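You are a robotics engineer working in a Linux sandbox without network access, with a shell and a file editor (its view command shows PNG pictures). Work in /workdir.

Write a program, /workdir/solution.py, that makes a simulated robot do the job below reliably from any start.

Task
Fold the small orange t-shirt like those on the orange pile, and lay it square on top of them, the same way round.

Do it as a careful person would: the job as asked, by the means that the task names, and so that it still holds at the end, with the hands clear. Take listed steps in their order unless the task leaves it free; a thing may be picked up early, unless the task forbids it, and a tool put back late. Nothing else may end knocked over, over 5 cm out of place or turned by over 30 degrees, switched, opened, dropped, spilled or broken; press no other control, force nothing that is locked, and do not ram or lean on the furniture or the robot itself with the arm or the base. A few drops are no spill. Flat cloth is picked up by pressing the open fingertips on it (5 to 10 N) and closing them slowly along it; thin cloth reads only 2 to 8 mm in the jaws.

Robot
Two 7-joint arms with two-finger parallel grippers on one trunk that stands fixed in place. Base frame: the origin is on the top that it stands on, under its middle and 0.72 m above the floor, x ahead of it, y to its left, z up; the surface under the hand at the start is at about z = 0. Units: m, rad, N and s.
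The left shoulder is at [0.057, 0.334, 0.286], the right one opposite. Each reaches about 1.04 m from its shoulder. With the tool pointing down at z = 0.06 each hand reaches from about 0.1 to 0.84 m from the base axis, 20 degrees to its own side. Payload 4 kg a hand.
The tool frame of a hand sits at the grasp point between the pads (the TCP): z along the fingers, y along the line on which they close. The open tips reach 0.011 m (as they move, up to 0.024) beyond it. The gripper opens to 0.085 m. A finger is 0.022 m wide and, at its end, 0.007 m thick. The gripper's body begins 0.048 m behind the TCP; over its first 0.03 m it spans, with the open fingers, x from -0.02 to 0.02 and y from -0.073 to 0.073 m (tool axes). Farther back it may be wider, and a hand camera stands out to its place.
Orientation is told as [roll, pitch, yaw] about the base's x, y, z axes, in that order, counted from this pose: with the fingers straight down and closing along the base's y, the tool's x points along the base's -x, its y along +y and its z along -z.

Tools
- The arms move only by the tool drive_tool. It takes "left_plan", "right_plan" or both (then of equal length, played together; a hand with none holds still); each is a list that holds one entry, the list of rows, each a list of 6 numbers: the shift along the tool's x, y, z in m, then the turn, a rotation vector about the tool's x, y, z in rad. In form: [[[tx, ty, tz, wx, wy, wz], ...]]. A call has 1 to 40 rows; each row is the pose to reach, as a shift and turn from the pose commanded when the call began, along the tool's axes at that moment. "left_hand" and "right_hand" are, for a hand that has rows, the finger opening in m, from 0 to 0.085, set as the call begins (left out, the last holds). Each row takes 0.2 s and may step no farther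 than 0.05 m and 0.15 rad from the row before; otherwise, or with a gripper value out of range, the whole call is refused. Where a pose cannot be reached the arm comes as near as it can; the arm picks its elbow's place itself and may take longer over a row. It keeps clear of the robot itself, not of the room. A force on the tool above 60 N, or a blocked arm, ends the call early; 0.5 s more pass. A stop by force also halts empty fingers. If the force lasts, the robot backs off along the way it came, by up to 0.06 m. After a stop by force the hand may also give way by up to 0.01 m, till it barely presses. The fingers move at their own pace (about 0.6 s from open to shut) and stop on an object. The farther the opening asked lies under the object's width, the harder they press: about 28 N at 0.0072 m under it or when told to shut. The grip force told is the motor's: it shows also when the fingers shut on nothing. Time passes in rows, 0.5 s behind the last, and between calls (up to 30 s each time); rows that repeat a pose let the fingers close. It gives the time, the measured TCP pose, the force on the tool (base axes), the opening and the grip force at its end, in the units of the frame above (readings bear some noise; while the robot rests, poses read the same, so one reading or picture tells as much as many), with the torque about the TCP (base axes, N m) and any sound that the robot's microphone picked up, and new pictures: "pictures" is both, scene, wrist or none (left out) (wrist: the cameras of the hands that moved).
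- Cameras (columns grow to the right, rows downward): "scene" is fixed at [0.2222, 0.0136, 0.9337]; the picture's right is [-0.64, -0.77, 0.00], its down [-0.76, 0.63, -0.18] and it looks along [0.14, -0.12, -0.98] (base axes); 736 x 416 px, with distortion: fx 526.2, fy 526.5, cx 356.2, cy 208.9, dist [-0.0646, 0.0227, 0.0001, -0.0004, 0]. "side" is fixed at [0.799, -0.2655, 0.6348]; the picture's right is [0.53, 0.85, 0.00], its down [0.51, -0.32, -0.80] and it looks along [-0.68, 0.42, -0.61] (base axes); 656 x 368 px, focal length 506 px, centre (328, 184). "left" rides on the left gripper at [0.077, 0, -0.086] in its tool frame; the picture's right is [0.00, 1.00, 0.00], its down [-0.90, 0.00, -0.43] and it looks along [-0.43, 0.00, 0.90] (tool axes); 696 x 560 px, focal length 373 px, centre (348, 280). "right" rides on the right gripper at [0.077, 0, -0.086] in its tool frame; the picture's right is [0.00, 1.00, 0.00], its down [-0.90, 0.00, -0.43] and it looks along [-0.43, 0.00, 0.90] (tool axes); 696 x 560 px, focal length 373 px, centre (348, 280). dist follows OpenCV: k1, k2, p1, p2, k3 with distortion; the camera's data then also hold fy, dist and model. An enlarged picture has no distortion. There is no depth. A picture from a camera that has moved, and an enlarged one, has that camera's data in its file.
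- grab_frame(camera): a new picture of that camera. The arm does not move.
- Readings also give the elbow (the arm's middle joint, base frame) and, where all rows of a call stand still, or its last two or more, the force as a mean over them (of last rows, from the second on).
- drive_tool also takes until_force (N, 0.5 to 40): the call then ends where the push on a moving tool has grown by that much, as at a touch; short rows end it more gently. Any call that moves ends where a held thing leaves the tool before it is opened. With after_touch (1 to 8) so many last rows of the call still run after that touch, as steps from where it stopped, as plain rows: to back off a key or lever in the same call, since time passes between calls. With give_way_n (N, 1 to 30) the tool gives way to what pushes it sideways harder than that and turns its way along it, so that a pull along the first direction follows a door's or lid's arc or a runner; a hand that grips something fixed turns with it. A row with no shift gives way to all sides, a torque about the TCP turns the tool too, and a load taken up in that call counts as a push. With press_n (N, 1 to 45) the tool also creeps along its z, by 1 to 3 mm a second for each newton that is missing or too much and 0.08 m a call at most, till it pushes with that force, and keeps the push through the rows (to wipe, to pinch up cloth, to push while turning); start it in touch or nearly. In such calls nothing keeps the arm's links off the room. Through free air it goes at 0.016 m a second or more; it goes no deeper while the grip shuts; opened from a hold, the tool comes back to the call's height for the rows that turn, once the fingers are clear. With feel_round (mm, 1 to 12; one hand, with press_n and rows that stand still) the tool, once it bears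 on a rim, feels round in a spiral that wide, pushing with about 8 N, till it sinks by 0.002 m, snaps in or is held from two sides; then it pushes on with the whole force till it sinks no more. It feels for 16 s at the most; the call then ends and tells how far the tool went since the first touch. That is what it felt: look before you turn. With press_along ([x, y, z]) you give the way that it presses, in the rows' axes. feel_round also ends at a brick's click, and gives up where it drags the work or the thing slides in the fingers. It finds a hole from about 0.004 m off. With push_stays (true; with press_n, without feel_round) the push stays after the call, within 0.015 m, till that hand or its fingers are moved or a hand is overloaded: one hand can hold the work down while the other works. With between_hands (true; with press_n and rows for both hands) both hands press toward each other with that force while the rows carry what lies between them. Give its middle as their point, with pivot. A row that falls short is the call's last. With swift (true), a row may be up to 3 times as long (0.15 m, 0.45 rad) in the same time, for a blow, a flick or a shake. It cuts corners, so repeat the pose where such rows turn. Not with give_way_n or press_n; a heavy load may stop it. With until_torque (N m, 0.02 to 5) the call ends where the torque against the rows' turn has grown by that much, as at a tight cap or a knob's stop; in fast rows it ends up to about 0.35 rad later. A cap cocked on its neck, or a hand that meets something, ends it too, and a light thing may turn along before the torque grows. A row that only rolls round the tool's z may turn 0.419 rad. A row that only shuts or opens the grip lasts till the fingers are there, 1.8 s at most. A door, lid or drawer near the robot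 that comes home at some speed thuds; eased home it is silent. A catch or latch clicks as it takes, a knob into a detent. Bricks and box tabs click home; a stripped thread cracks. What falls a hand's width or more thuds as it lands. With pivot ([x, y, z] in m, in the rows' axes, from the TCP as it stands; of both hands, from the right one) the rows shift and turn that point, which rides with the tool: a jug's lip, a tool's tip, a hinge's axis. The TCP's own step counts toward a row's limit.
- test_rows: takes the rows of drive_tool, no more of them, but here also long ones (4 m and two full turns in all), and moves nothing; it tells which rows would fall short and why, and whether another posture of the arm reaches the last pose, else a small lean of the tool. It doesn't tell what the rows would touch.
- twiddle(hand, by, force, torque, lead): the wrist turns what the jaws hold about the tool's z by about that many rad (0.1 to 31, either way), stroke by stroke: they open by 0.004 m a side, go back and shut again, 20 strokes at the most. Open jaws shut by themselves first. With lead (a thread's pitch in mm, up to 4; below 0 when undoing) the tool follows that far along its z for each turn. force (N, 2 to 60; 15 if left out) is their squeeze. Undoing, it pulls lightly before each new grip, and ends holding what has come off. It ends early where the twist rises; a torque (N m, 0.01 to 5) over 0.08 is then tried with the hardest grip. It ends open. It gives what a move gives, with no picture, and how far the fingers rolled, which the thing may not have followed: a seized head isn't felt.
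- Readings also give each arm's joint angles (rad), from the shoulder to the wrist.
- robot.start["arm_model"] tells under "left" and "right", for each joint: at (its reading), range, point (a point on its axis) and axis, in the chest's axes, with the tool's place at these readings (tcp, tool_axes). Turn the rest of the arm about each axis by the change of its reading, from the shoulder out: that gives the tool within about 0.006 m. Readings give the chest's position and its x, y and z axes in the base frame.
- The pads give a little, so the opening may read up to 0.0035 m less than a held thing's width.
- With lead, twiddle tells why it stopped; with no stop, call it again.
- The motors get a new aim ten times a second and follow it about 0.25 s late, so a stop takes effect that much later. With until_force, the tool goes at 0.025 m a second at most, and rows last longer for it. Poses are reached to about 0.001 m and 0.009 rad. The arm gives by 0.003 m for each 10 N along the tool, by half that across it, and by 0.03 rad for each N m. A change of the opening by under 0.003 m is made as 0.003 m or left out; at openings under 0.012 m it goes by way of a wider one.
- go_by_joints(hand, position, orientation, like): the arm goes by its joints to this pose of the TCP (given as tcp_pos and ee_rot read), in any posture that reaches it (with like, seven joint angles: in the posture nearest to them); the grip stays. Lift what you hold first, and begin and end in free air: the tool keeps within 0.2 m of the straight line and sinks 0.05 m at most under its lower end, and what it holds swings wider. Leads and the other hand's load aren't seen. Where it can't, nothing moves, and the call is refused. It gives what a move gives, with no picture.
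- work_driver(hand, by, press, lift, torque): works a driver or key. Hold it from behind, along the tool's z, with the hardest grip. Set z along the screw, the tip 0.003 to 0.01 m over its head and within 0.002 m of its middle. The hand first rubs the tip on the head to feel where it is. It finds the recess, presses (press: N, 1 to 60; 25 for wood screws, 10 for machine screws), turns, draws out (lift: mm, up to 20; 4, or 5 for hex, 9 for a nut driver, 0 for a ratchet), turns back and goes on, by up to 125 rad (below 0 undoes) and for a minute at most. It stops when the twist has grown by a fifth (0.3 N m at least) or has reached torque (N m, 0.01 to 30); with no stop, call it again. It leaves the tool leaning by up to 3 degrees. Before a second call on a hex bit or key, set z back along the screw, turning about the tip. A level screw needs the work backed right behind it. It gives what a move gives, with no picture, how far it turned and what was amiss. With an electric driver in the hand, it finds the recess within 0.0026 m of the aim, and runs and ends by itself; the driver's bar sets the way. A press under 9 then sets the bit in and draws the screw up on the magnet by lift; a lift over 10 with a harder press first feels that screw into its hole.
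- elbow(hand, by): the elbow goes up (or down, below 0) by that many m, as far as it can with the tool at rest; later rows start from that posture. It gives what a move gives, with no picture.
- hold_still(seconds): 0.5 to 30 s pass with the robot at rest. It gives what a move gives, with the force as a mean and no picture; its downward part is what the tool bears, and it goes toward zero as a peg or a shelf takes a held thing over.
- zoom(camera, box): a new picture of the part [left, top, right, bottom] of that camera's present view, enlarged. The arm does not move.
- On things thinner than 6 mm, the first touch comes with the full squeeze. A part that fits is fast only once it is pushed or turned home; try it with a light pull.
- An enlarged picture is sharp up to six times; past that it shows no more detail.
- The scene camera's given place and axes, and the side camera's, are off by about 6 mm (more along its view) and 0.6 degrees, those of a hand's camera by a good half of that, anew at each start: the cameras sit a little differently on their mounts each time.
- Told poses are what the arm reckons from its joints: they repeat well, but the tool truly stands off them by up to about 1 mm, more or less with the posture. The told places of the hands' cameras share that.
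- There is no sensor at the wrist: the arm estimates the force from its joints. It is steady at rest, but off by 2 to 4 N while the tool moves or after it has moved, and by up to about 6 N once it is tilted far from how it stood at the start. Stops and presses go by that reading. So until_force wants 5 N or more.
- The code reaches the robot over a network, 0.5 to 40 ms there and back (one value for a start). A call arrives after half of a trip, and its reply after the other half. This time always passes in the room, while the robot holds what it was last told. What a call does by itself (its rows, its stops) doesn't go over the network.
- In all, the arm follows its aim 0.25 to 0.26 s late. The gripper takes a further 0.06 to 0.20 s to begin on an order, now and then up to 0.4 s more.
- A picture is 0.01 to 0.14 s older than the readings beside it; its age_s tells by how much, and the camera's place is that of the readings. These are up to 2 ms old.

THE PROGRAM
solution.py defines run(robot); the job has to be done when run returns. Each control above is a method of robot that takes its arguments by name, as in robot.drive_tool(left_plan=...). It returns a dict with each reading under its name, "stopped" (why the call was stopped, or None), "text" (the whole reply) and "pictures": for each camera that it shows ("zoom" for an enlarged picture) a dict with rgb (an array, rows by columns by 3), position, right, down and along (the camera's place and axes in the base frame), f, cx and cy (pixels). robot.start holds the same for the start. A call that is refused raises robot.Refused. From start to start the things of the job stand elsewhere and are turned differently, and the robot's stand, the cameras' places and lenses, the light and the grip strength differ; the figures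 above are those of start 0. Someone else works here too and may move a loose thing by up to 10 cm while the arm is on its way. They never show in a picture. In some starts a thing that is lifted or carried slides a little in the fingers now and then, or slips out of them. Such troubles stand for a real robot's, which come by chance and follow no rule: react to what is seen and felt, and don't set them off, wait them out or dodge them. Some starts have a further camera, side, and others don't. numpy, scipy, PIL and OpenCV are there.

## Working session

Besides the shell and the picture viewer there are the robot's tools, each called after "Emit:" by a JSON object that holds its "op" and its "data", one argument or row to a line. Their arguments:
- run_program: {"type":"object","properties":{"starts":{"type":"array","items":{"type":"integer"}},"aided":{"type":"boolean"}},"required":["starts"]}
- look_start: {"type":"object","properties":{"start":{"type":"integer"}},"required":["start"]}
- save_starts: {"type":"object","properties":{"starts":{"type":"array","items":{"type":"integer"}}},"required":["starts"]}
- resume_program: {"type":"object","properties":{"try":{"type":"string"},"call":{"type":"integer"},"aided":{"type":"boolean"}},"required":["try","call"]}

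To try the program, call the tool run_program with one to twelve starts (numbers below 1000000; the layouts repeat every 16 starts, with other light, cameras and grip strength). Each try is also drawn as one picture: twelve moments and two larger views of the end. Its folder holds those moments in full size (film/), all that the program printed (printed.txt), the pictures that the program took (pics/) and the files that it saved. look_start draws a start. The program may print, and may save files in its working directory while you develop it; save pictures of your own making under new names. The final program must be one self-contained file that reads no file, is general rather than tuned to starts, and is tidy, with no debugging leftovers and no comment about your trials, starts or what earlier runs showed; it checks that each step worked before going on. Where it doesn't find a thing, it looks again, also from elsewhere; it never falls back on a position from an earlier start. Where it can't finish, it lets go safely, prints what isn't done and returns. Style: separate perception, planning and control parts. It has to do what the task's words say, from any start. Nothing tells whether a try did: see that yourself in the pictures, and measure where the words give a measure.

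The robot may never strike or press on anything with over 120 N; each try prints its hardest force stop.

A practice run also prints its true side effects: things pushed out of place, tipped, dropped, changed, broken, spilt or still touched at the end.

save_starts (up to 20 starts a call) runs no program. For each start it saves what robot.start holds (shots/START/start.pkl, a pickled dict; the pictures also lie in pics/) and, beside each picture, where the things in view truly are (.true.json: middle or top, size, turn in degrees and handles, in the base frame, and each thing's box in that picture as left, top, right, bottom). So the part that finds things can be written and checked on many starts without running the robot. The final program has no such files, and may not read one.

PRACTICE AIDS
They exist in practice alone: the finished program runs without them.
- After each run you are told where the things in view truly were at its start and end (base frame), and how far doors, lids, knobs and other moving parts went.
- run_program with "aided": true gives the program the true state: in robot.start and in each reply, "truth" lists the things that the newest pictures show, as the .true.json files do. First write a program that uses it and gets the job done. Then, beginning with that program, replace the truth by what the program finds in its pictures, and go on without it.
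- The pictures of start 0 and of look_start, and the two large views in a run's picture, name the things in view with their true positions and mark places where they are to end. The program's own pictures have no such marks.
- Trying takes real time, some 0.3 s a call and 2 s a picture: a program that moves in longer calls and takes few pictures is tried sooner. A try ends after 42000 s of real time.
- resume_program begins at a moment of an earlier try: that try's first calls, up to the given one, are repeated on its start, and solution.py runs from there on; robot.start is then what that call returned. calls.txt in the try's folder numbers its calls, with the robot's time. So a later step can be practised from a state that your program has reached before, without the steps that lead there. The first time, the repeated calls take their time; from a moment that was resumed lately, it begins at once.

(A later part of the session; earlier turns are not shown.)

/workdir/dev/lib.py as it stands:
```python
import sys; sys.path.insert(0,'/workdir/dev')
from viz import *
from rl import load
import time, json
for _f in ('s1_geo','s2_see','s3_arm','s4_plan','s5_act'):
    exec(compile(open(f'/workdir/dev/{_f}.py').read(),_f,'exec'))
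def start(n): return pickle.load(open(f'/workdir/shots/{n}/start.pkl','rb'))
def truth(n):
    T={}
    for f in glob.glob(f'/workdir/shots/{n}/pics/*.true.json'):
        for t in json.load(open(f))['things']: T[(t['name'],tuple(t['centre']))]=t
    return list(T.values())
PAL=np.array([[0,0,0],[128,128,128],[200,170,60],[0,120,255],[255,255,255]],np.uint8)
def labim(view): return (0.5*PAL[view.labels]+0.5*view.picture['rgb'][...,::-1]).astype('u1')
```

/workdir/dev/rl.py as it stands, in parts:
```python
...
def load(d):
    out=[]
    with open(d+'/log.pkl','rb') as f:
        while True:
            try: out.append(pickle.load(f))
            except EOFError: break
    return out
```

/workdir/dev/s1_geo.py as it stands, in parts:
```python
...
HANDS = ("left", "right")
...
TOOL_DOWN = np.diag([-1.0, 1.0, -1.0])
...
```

View /workdir/m.png

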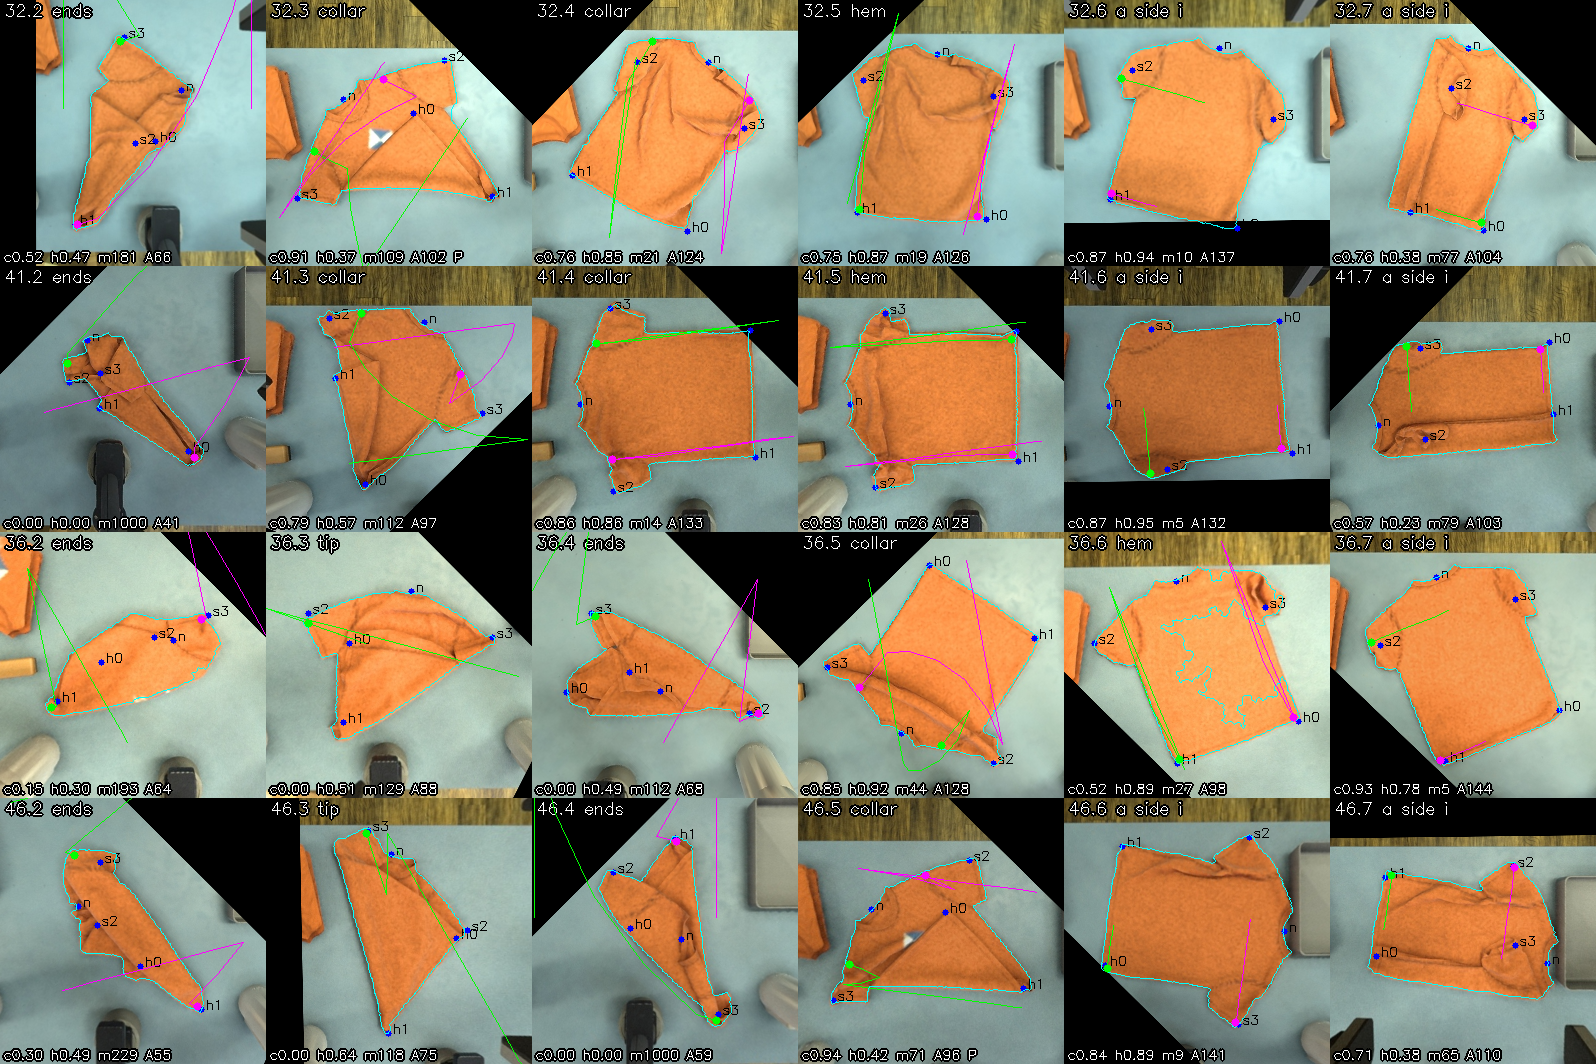

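```bash
cd /workdir/dev; export OMP_NUM_THREADS=1 OPENBLAS_NUM_THREADS=1; cat t55.py; python t55.py 014 32 34 36 38 40 41 43 44 46 47 2>&1 | cut -c1-200; cat t53.py | head -30
```

```text
"""t55.py batch starts: side folds, commanded and achieved"""
from t36 import *
mm=lambda v:np.round(1000*np.asarray(v)).astype(int).tolist()
ims=[]
def edge(sh,F,side,y):
    xs=np.arange(0,.3,.001); i=np.flatnonzero(sh.distance(F.place(np.c_[side*xs,np.full(len(xs),y)]))<0); return xs[i[-1]] if len(i) else 0
for n in sys.argv[2:]:
    S,L=steps(f'../runs/{sys.argv[1]}_start{n.rstrip("+")}')
    for k in range(len(S)-2):
        if [s.get('name') for s in S[k:k+2]]==[FOLD_SIDE]*2 and S[k]['angle'] is None and S[k+2]['angle'] is not None and S[k+2].get('name')!=FOLD_SIDE:
            sh=[Shape(s['outline']) for s in S[k:k+3]]; F,m=body_frame(sh[0],(find_collar(sh[0]),find_hem(sh[0]))); txt=f'{n}.{k} {[s.get("short") for s in S[:k]][-1]} mis {m*1000:.0f}'
            for j in (0,1):
                R=sorted((F.local(r[:,:2]) for r in S[k+j]['routes'].values()),key=lambda r:r[0,1]); side=np.sign(R[0][0,0])
                txt+=f" | pinch {mm(np.abs([r[0,0] for r in R]))} y{mm(R[0][0,1])} land {mm([side*r[-1,0] for r in R])} got {mm([edge(sh[j+1],F,side,y) for y in (.07,.15,.4)])} other {mm([edge(sh[j+1],F,-side,y)-edge(sh[j],F,-side,y) for y in (.07,.4)])}"
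            print(txt)
            if n.endswith('+'): ims+=[frame_tile(s['pics'][-1],Frame(F.place([0,.21]),F.angle),f'{n}{k+j}',res=.0019,size=(.5,.56),dots=[r[i,:2] for r in s['routes'].values() for i in (0,-1)] if j<2 else []) for j,s in enumerate(S[k:k+3])]
if ims: grid(ims,6,'/workdir/m.png')
32.6 hem mis 10 | pinch [203, 149] y146 land [-5, 38] got [86, 87, 84] other [0, -8] | pinch [197, 143] y153 land [9, 32] got [92, 88, 92] other [-6, -6]
34.4 collar mis 10 | pinch [190, 158] y79 land [5, 27] got [96, 94, 93] other [-5, -23] | pinch [199, 127] y104 land [-10, 22] got [88, 91, 74] other [4, -6]
34.13 collar mis 9 | pinch [210, 152] y96 land [-10, 33] got [105, 102, 98] other [-43, -8] | pinch [216, 139] y108 land [-27, 13] got [84, 85, 83] other [2, -10]
36.7 hem mis 5 | pinch [197, 152] y95 land [-1, 35] got [90, 92, 96] other [-22, -15] | pinch [172, 137] y121 land [13, 17] got [71, 70, 77] other [2, -11]
38.6 collar mis 5 | pinch [238, 148] y106 land [-22, 39] got [100, 96, 85] other [-11, -12] | pinch [181, 134] y83 land [-1, 36] got [104, 97, 84] other [-3, -2]
40.6 collar mis 6 | pinch [198, 148] y94 land [6, 39] got [90, 97, 94] other [0, -4] | pinch [190, 145] y141 land [13, 13] got [100, 93, 75] other [4, -4]
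41.6 hem mis 5 | pinch [176, 147] y95 land [20, 44] got [90, 92, 93] other [-8, -12] | pinch [171, 133] y105 land [16, 30] got [82, 80, 82] other [-14, -17]
43.12 collar mis 3 | pinch [231, 151] y105 land [-23, 32] got [96, 89, 85] other [5, -8] | pinch [237, 137] y117 land [-25, 36] got [106, 104, 90] other [0, 0]
44.6 collar mis 10 | pinch [234, 137] y103 land [-20, 50] got [105, 100, 85] other [-13, -14] | pinch [222, 137] y124 land [-27, 38] got [94, 97, 86] other [-4, -8]
46.6 collar mis 9 | pinch [232, 146] y97 land [-19, 41] got [96, 94, 89] other [5, 2] | pinch [211, 151] y123 land [-10, 20] got [99, 100, 91] other [2, 2]
46.13 collar mis 5 | pinch [236, 150] y101 land [-21, 37] got [93, 92, 80] other [6, -1] | pinch [217, 137] y103 land [-4, 38] got [98, 95, 86] other [0, -1]
47.4 collar mis 8 | pinch [197, 143] y96 land [-4, 42] got [84, 87, 86] other [-6, -9] | pinch [202, 142] y106 land [5, 23] got [110, 98, 85] other [-1, -9]
"""t53.py batch starts: sizes, measured and true"""
from t37 import *
mm=lambda v:np.round(1000*np.asarray(v)).astype(int).tolist()
def small(T): return [t for t in T if 'small' in t['name']][0]
def size(m):
    c=np.array(m['corners'])[:,:2]; return mm(sorted([norm(c[1]-c[0]),norm(c[2]-c[1])]))
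for n in sys.argv[2:]:
    d=f'../runs/{sys.argv[1]}_start{n}'
    for k,s,S,before,after,pics in transfers(d):
        if not after: continue
        b=Box(Shape(s['outline']),s['angle']); h=S[k-1]; st=Box(Shape(h['outline']),h['angle']) if h['angle'] is not None else b
        F,t=pile_frame(after['truth'],before['box'][1] if n!='1' else -np.pi/2); m=small(after['truth']); c=F.local(np.array(m['corners'])[:,:2])
        print(n,'pile',mm(before['box'][2:5]),'strip',mm([st.width,st.length]),size(small(h['truth'])),'packet',mm([b.width,b.length]),size(small(s['truth'])),'laid',size(m),'x',mm([c[:,0].min(),c[:,0].max()]),'y',mm([c[:,1].min(),c[:,1].max()]),'hem',mm(F.local(np.array(m['own_corners'])[:2,:2])),'neck',mm(F.local(m['neck'][:2])))
print(m)
```

```bash
cd /workdir/dev; export OMP_NUM_THREADS=1 OPENBLAS_NUM_THREADS=1; python t53.py 014 32 34 36 38 40 41 44 46 2>&1 | head -8 | cut -c1-250; for n in 32 34 36 38 40 41 44 46; do grep -o "| p[^|]*|" ../runs/014_start$n/printed.txt | head -2; done; cat t54.py | head -20
```

```text
32 pile [177, 222, 4] strip [173, 431] [170, 421] packet [186, 223] [183, 206] laid [174, 202] x [-108, 89] y [-89, 119] hem [[55, -32], [-49, -64]] neck [-8, -103]
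34 pile [184, 223, 3] strip [193, 237] [186, 209] packet [189, 231] [186, 209] laid [171, 213] x [-101, 92] y [-91, 136] hem [[55, 4], [-52, -7]] neck [-22, -96]
36 pile [177, 224, 4] strip [163, 438] [164, 419] packet [167, 231] [165, 211] laid [159, 234] x [-109, 72] y [-102, 139] hem [[2, 4], [-57, 15]] neck [-20, -103]
38 pile [180, 222, 4] strip [188, 434] [166, 410] packet [198, 228] [178, 199] laid [183, 209] x [-113, 93] y [-86, 134] hem [[9, -27], [-69, -22]] neck [7, -96]
40 pile [180, 221, 3] strip [183, 438] [166, 414] packet [195, 232] [174, 204] laid [168, 217] x [-99, 94] y [-98, 128] hem [[35, -9], [-50, -17]] neck [-11, -104]
41 pile [181, 224, 3] strip [158, 428] [142, 416] packet [163, 231] [143, 213] laid [161, 229] x [-81, 87] y [-114, 130] hem [[37, -7], [-51, -10]] neck [-12, -117]
44 pile [182, 225, 3] strip [183, 428] [162, 408] packet [192, 218] [178, 192] laid [191, 199] x [-92, 101] y [-88, 121] hem [[41, -34], [-59, -55]] neck [3, -95]
46 pile [182, 221, 3] strip [188, 435] [155, 415] packet [193, 231] [184, 204] laid [179, 221] x [-94, 110] y [-107, 131] hem [[36, -10], [-77, -10]] neck [15, -112]
| p -6 and 11, o 18, s 10, turned 1 |
| p -14 and 15, o 33, s 6, turned 1 |
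| p -11 and 3, o 21, s 8, turned 3 |
| p 7 and 9, o 20, s 5, turned 1 |
| p -2 and 10, o 23, s 7, turned 1 |
| p -3 and 1, o 18, s 4, turned 1 |
| p 3 and 19, o 17, s 6, turned 2 |
| p 6 and 4, o 28, s 5, turned 2 |
"""t54.py batch starts: widths along strip, packet and stack"""
from t37 import *
mm=lambda v:np.round(1000*np.asarray(v)).astype(int).tolist()
def widths(sh,F,ys):
    xs=np.arange(-.15,.15,.001); out=[]
    for y in ys:
        i=np.flatnonzero(sh.distance(F.place(np.c_[xs,np.full(len(xs),y)]))<0); out.append(xs[i[-1]]-xs[i[0]] if len(i) else 0)
    return mm(out)
for n in sys.argv[2:]:
    d=f'../runs/{sys.argv[1]}_start{n}'
    for k,s,S,before,after,pics in transfers(d):
        if not after: continue
        P=Shape(s['outline']); b=Box(P,s['angle']); h=S[k-1]; H=Shape(h['outline']); st=Box(H,h['angle']); A=Shape(after['outline']); B=Frame(*before['box'][:2]); a=Box(A,B.angle)
        print(n,'strip',widths(H,st.frame,(.06,.12,.22,.32,.40)),'packet',widths(P,b.frame,(.05,.12,.2)),'stack',widths(A,a.frame,(.05,.12,.2)),mm([a.width,a.length,a.sticks_out,after['top']-before['top']]),'pile',widths(Shape(before['outline']),B,(.05,.12,.2)),'shift',mm(B.local(after['print_at'])-B.local(before['print_at'])))
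```

```bash
cd /workdir/dev; export OMP_NUM_THREADS=1 OPENBLAS_NUM_THREADS=1; cat > t62.py <<'E'
"""t62.py dir call: the pose commanded when the call began, from its end, against the pose measured then"""
from show import *
L=load(sys.argv[1]); C={e['n']:e for e in L if e['kind']=='call'}
for n in map(int,sys.argv[2:]):
  e,p=C[n],C[n-1]['r']
  for h in HANDS:
    if h+'_plan' not in e['args']: continue
    row=np.array(e['args'][h+'_plan'][0][-1]); A=lambda r:Rotation.from_euler('xyz',r[h+'_ee_rot']).as_matrix()@TOOL_DOWN
    a0=A(e['r'])@Rotation.from_rotvec(row[3:]).as_matrix().T; p0=np.array(e['r'][h+'_tcp_pos'])-a0@row[:3]
    print(n,h,np.round(1000*(p0-p[h+'_tcp_pos'])),np.round(Rotation.from_matrix(a0@A(p).T).as_rotvec(),3))
E
python t62.py ../runs/014_start47 110 111;  python t62.py ../runs/012_start1 171; python t62.py ../runs/012_start3 167; python t62.py ../runs/014_start33 36; cat sim.py | head -90
```

```text
110 left [-1.  2. -0.] [ 0.001  0.002 -0.006]
110 right [1. 0. 1.] [-0.001 -0.001 -0.001]
111 left [-0. -1. -1.] [-0.002  0.    -0.001]
111 right [-1. -1. -0.] [-0.001 -0.     0.   ]
171 left [-0.  3.  1.] [-0.004 -0.002 -0.002]
171 right [2. 1. 0.] [-0.005  0.005  0.006]
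167 right [ 0. -1.  0.] [ 0.002 -0.005 -0.002]
36 left [0. 0. 1.] [-0.004 -0.002  0.   ]
36 right [-1.  0. -1.] [ 0.002 -0.005 -0.002]
"""dry run with a rough cloth (projective dynamics, no self-collision) and flat-shaded pictures"""
from lib import *
import scipy.sparse as sp, scipy.sparse.linalg as sl, os
from scipy.spatial import Delaunay
class Cloth:
    def __init__(s,c,rng):
        P=np.vstack([PATTERN,[p for p in evenly(PATTERN,0.024) if norm(PATTERN-p).min()>0.012],[p for p in (disc(.36,.024)+[0,.21]) if FLAT.distance(p)<-0.012]])
        T=Delaunay(P).simplices; T=T[FLAT.distance(P[T].mean(1))<-0.002]; s.P,s.T=P,T
        E={}
        for t in T:
            for k in range(3): E.setdefault(tuple(sorted((t[k],t[(k+1)%3]))),[]).append(t[(k+2)%3])
        e=np.array(list(E)); n=len(P); s.l=norm(P[e[:,0]]-P[e[:,1]])
        s.D=sp.csr_matrix((np.tile([1.,-1],len(e)),(np.repeat(np.arange(len(e)),2),e.ravel())),(len(e),n)); s.Dt=s.D.T.tocsr()
        B=[]
        for (a,b),o in E.items():
            if len(o)==2:
                i=[a,b]+o; w=np.linalg.svd(np.vstack([P[i].T,np.ones(4)]))[2][-1]; r=np.zeros(n); r[i]=w; B.append(r)
        B=sp.csr_matrix(np.array(B)); s.k=60.; s.A=(sp.eye(n)+s.k*s.Dt@s.D+0.8*B.T@B).tocsc()
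        s.pins={}; s.fac(); s.order=np.zeros(n); s.t=0; s.bed=lambda x:0*x[:,0]
        q=Frame((0,0),rng.uniform(0,6.3)).place(P-[0,.21]); s.x=np.c_[q[:,0]*.3+.03*np.sin(q[:,1]*25)+c[0],.04*np.sin(q[:,0]*30)+c[1],q[:,1]+.3]; s.v=0*s.x
        for _ in range(250): s.step({})
        s.x[:,:2]+=c-s.x[:,:2].mean(0)
    def fac(s):
        w=np.zeros(len(s.P))
        for i,_ in s.pins.values(): w[i]=300
        s.w=w; s.lu=sl.splu((s.A+sp.diags(w)).tocsc())
    def step(s,tips,dt=0.02):
        y=s.x+s.v*dt*0.8-[0,0,9.8*dt*dt]; x=s.x+s.v*dt*0.5; goal=0*x; bed=s.bed(s.x); f=getattr(s,'f',0*x)
        for h,(i,off) in s.pins.items(): goal[i]=tips[h][0]+off@tips[h][1].T
        for _ in range(6):
            d=s.D@x; d*=(s.l/np.maximum(norm(d),1e-6))[:,None]
            x=s.lu.solve(y+f+s.k*(s.Dt@d)+s.w[:,None]*goal)
            f[:,2]=np.maximum(0,f[:,2]+1.5*(bed-x[:,2])); f[:,:2]+=1.5*(s.x-x)[:,:2]; f[:,:2]*=np.minimum(1,0.7*f[:,2]/(norm(f[:,:2])+1e-9))[:,None]
        s.f=f; s.v=(x-s.x)/dt; s.x=x; s.t+=dt; up=x[:,2]>bed+0.02; s.order[up]=s.t
class Refused(Exception): pass
class Sim:
    Refused=Refused
    def __init__(s,n,seed=0):
        s.start=start(n); T=truth(n); s.T=T; s.rng=np.random.default_rng(n+100*seed); s.pl=Planner(s.start,None); s.arms=s.pl.arms
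        s.q={h:np.array(s.start[h+'_joint angles']) for h in HANDS}; s.w=dict.fromkeys(HANDS,0.085); s.t=0; s.n=n; s.warn=[]
        s.cmd={h:tuple(x[0] for x in s.arms[h].forward(s.q[h][None])[:2]) for h in HANDS}
        g=lambda k:[t for t in T if k in t['name']]
        s.cloth=Cloth(np.array(g('small')[0]['centre'][:2]),s.rng)
        lay=n%16; s.tab=Frame({2:(-.05,.1),6:(-.05,.05),14:(-.05,.05),8:(0,.1),9:(-.1,0),15:(-.15,.15)}.get(lay,(0,0)),0)
        if lay==5: s.tab=Frame(np.array([0.449,-0.40])-Frame((0,0),-2.356).place([.265,.4]),-2.356)
        s.piles=[]
        for t in sorted(g('folded'),key=lambda t:t['centre'][2]):
            a=np.radians(t['yaw']); a=a if left_of(heading(a))@s.tab.axes[0]>0 else a+np.pi
            s.piles.append(Frame(Frame(t['centre'][:2],a).place([0,-.1145]),a))
        s.cloth.bed=lambda x:0.042*np.clip(1-(np.abs(s.piles[-1].local(x[:,:2])-[0,.1145])-[.1,.12]).max(1)/.02,0,1)
        s.things=[(Frame(s.tab.place([.435,-.4]),s.tab.angle),(.095,.125),.04,(150,145,130)),(Frame(s.tab.place([.265,.4]),s.tab.angle),(.021,.067),.03,(190,140,72))]
        if os.environ.get('FLAT'):
            c=s.cloth; P=c.P-[0,.21]; n_=heading(s.rng.uniform(0,6.3)); P=P-2*np.maximum(0,P@n_-0.08)[:,None]*n_
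            c.x=at_height(Frame((.3,-.08) if lay==5 else (.33+s.tab.origin[0]*.6,-.05+s.tab.origin[1]),s.rng.uniform(0,6.3)).place(.8*(P-P.mean(0))*[s.rng.choice([-1,1]),1]),0.); c.v*=0
        if os.environ.get('AT'):
            a,x,y=map(float,os.environ['AT'].split(',')); s.cloth.x=at_height(Frame((x,y),np.radians(a)).place(s.cloth.P),0.); s.cloth.v*=0
            if not os.environ.get('UP'): s.cloth.x=at_height(Frame((x,y),np.radians(a)).place(s.cloth.P*MIRROR),0.)
        s.start['pictures']={c:s.render(p) for c,p in s.start['pictures'].items()}
    def render(s,p):
        p={k:v for k,v in p.items() if k not in('dist','fy')}; H,W=p['rgb'].shape[:2]; im=np.zeros((H,W,3),'u1'); im[:]=(130,110,55)
        def poly(P,col):
            u,v=proj(p,P)
            if u.min()>-9000 and np.abs([u,v]).max()<2e4: cv2.fillPoly(im,[np.round(np.c_[u,v]*4).astype('i4')],col,shift=2)
        for x in np.arange(-.1,.57,.068):
            for y in np.arange(-.53,.64,.118): poly(at_height(s.tab.place([[x,y],[x+.068,y],[x+.068,y+.118],[x,y+.118]]),0),(135,160,155))
        for f,(a,b),z,col in s.things: poly(at_height(f.place([[-a,-b],[a,-b],[a,b],[-a,b]]),z),col)
        K=[([[0,0],[sx*.032,0],[0,sy*.042]],(250,245,230) if sx*sy>0 else (90,120,140)) for sx in(1,-1) for sy in(1,-1)]
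        half=HALF_PATTERN[:4]+[(.0945,.022),(.0945,.229)]
        for f,z in zip(s.piles,(.02,.042)):
            poly(at_height(f.place(half+[(-x,y) for x,y in half[::-1]]),z),(225,120,55))
            for k,col in K: poly(at_height(f.place(k+np.array([0,.145])),z),col)
        c=s.cloth; X=c.x.copy(); X[:,2]=np.maximum(X[:,2],c.bed(X))+0.004+0.015*(c.bed(X)>.03)
        for t in c.T[np.argsort(c.order[c.T].mean(1)+100*excess((c.x[:,2]-c.bed(X))[c.T].mean(1),0.02))]:
            m=c.P[t].mean(0)-np.array([0,.145]); col=(225,120,55); cr=lambda A:left_of((A[1]-A[0])[:2])@(A[2]-A[0])[:2]
            if abs(m[0])/.036+abs(m[1])/.046<1 and cr(X[t])*cr(c.P[t])<0: col=(250,245,230) if m[0]*m[1]>0 else (90,120,140)
            poly(X[t],col)
        return {**p,'rgb':im}
    def cam(s,h):
        p,R=s.cmd[h]; A=EYE_AXES/norm(EYE_AXES)[:,None]@R.T
        return s.render(dict(rgb=np.zeros((560,696,3)),position=p+R@EYE,right=A[0],down=A[1],along=A[2],f=373,cx=348,cy=280))
    def reply(s,pics=()):
        r={'stopped':None,'time_s':s.t,'text':'','pictures':{h:s.cam(h) for h in pics}}
        for h in HANDS:
            p,R=s.cmd[h]; r[h+'_tcp_pos']=p.tolist(); r[h+'_ee_rot']=Rotation.from_matrix(R@TOOL_DOWN).as_euler('xyz').tolist(); r[h+'_joint angles']=s.q[h].tolist()
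            r[h+'_width']=0.004 if h in s.cloth.pins else s.w[h]; r[h+'_wrist_force']=[0,0,8.]
        return r
    def tips(s): return {h:(p+R[:,2]*TIP,R) for h,(p,R) in s.cmd.items()}
    def check(s):
        g=least_gap(*s.arms['left'].body(s.q['left']),*s.arms['right'].body(s.q['right']))
        if g<0: s.warn.append(f'collide {g:.3f}')
```

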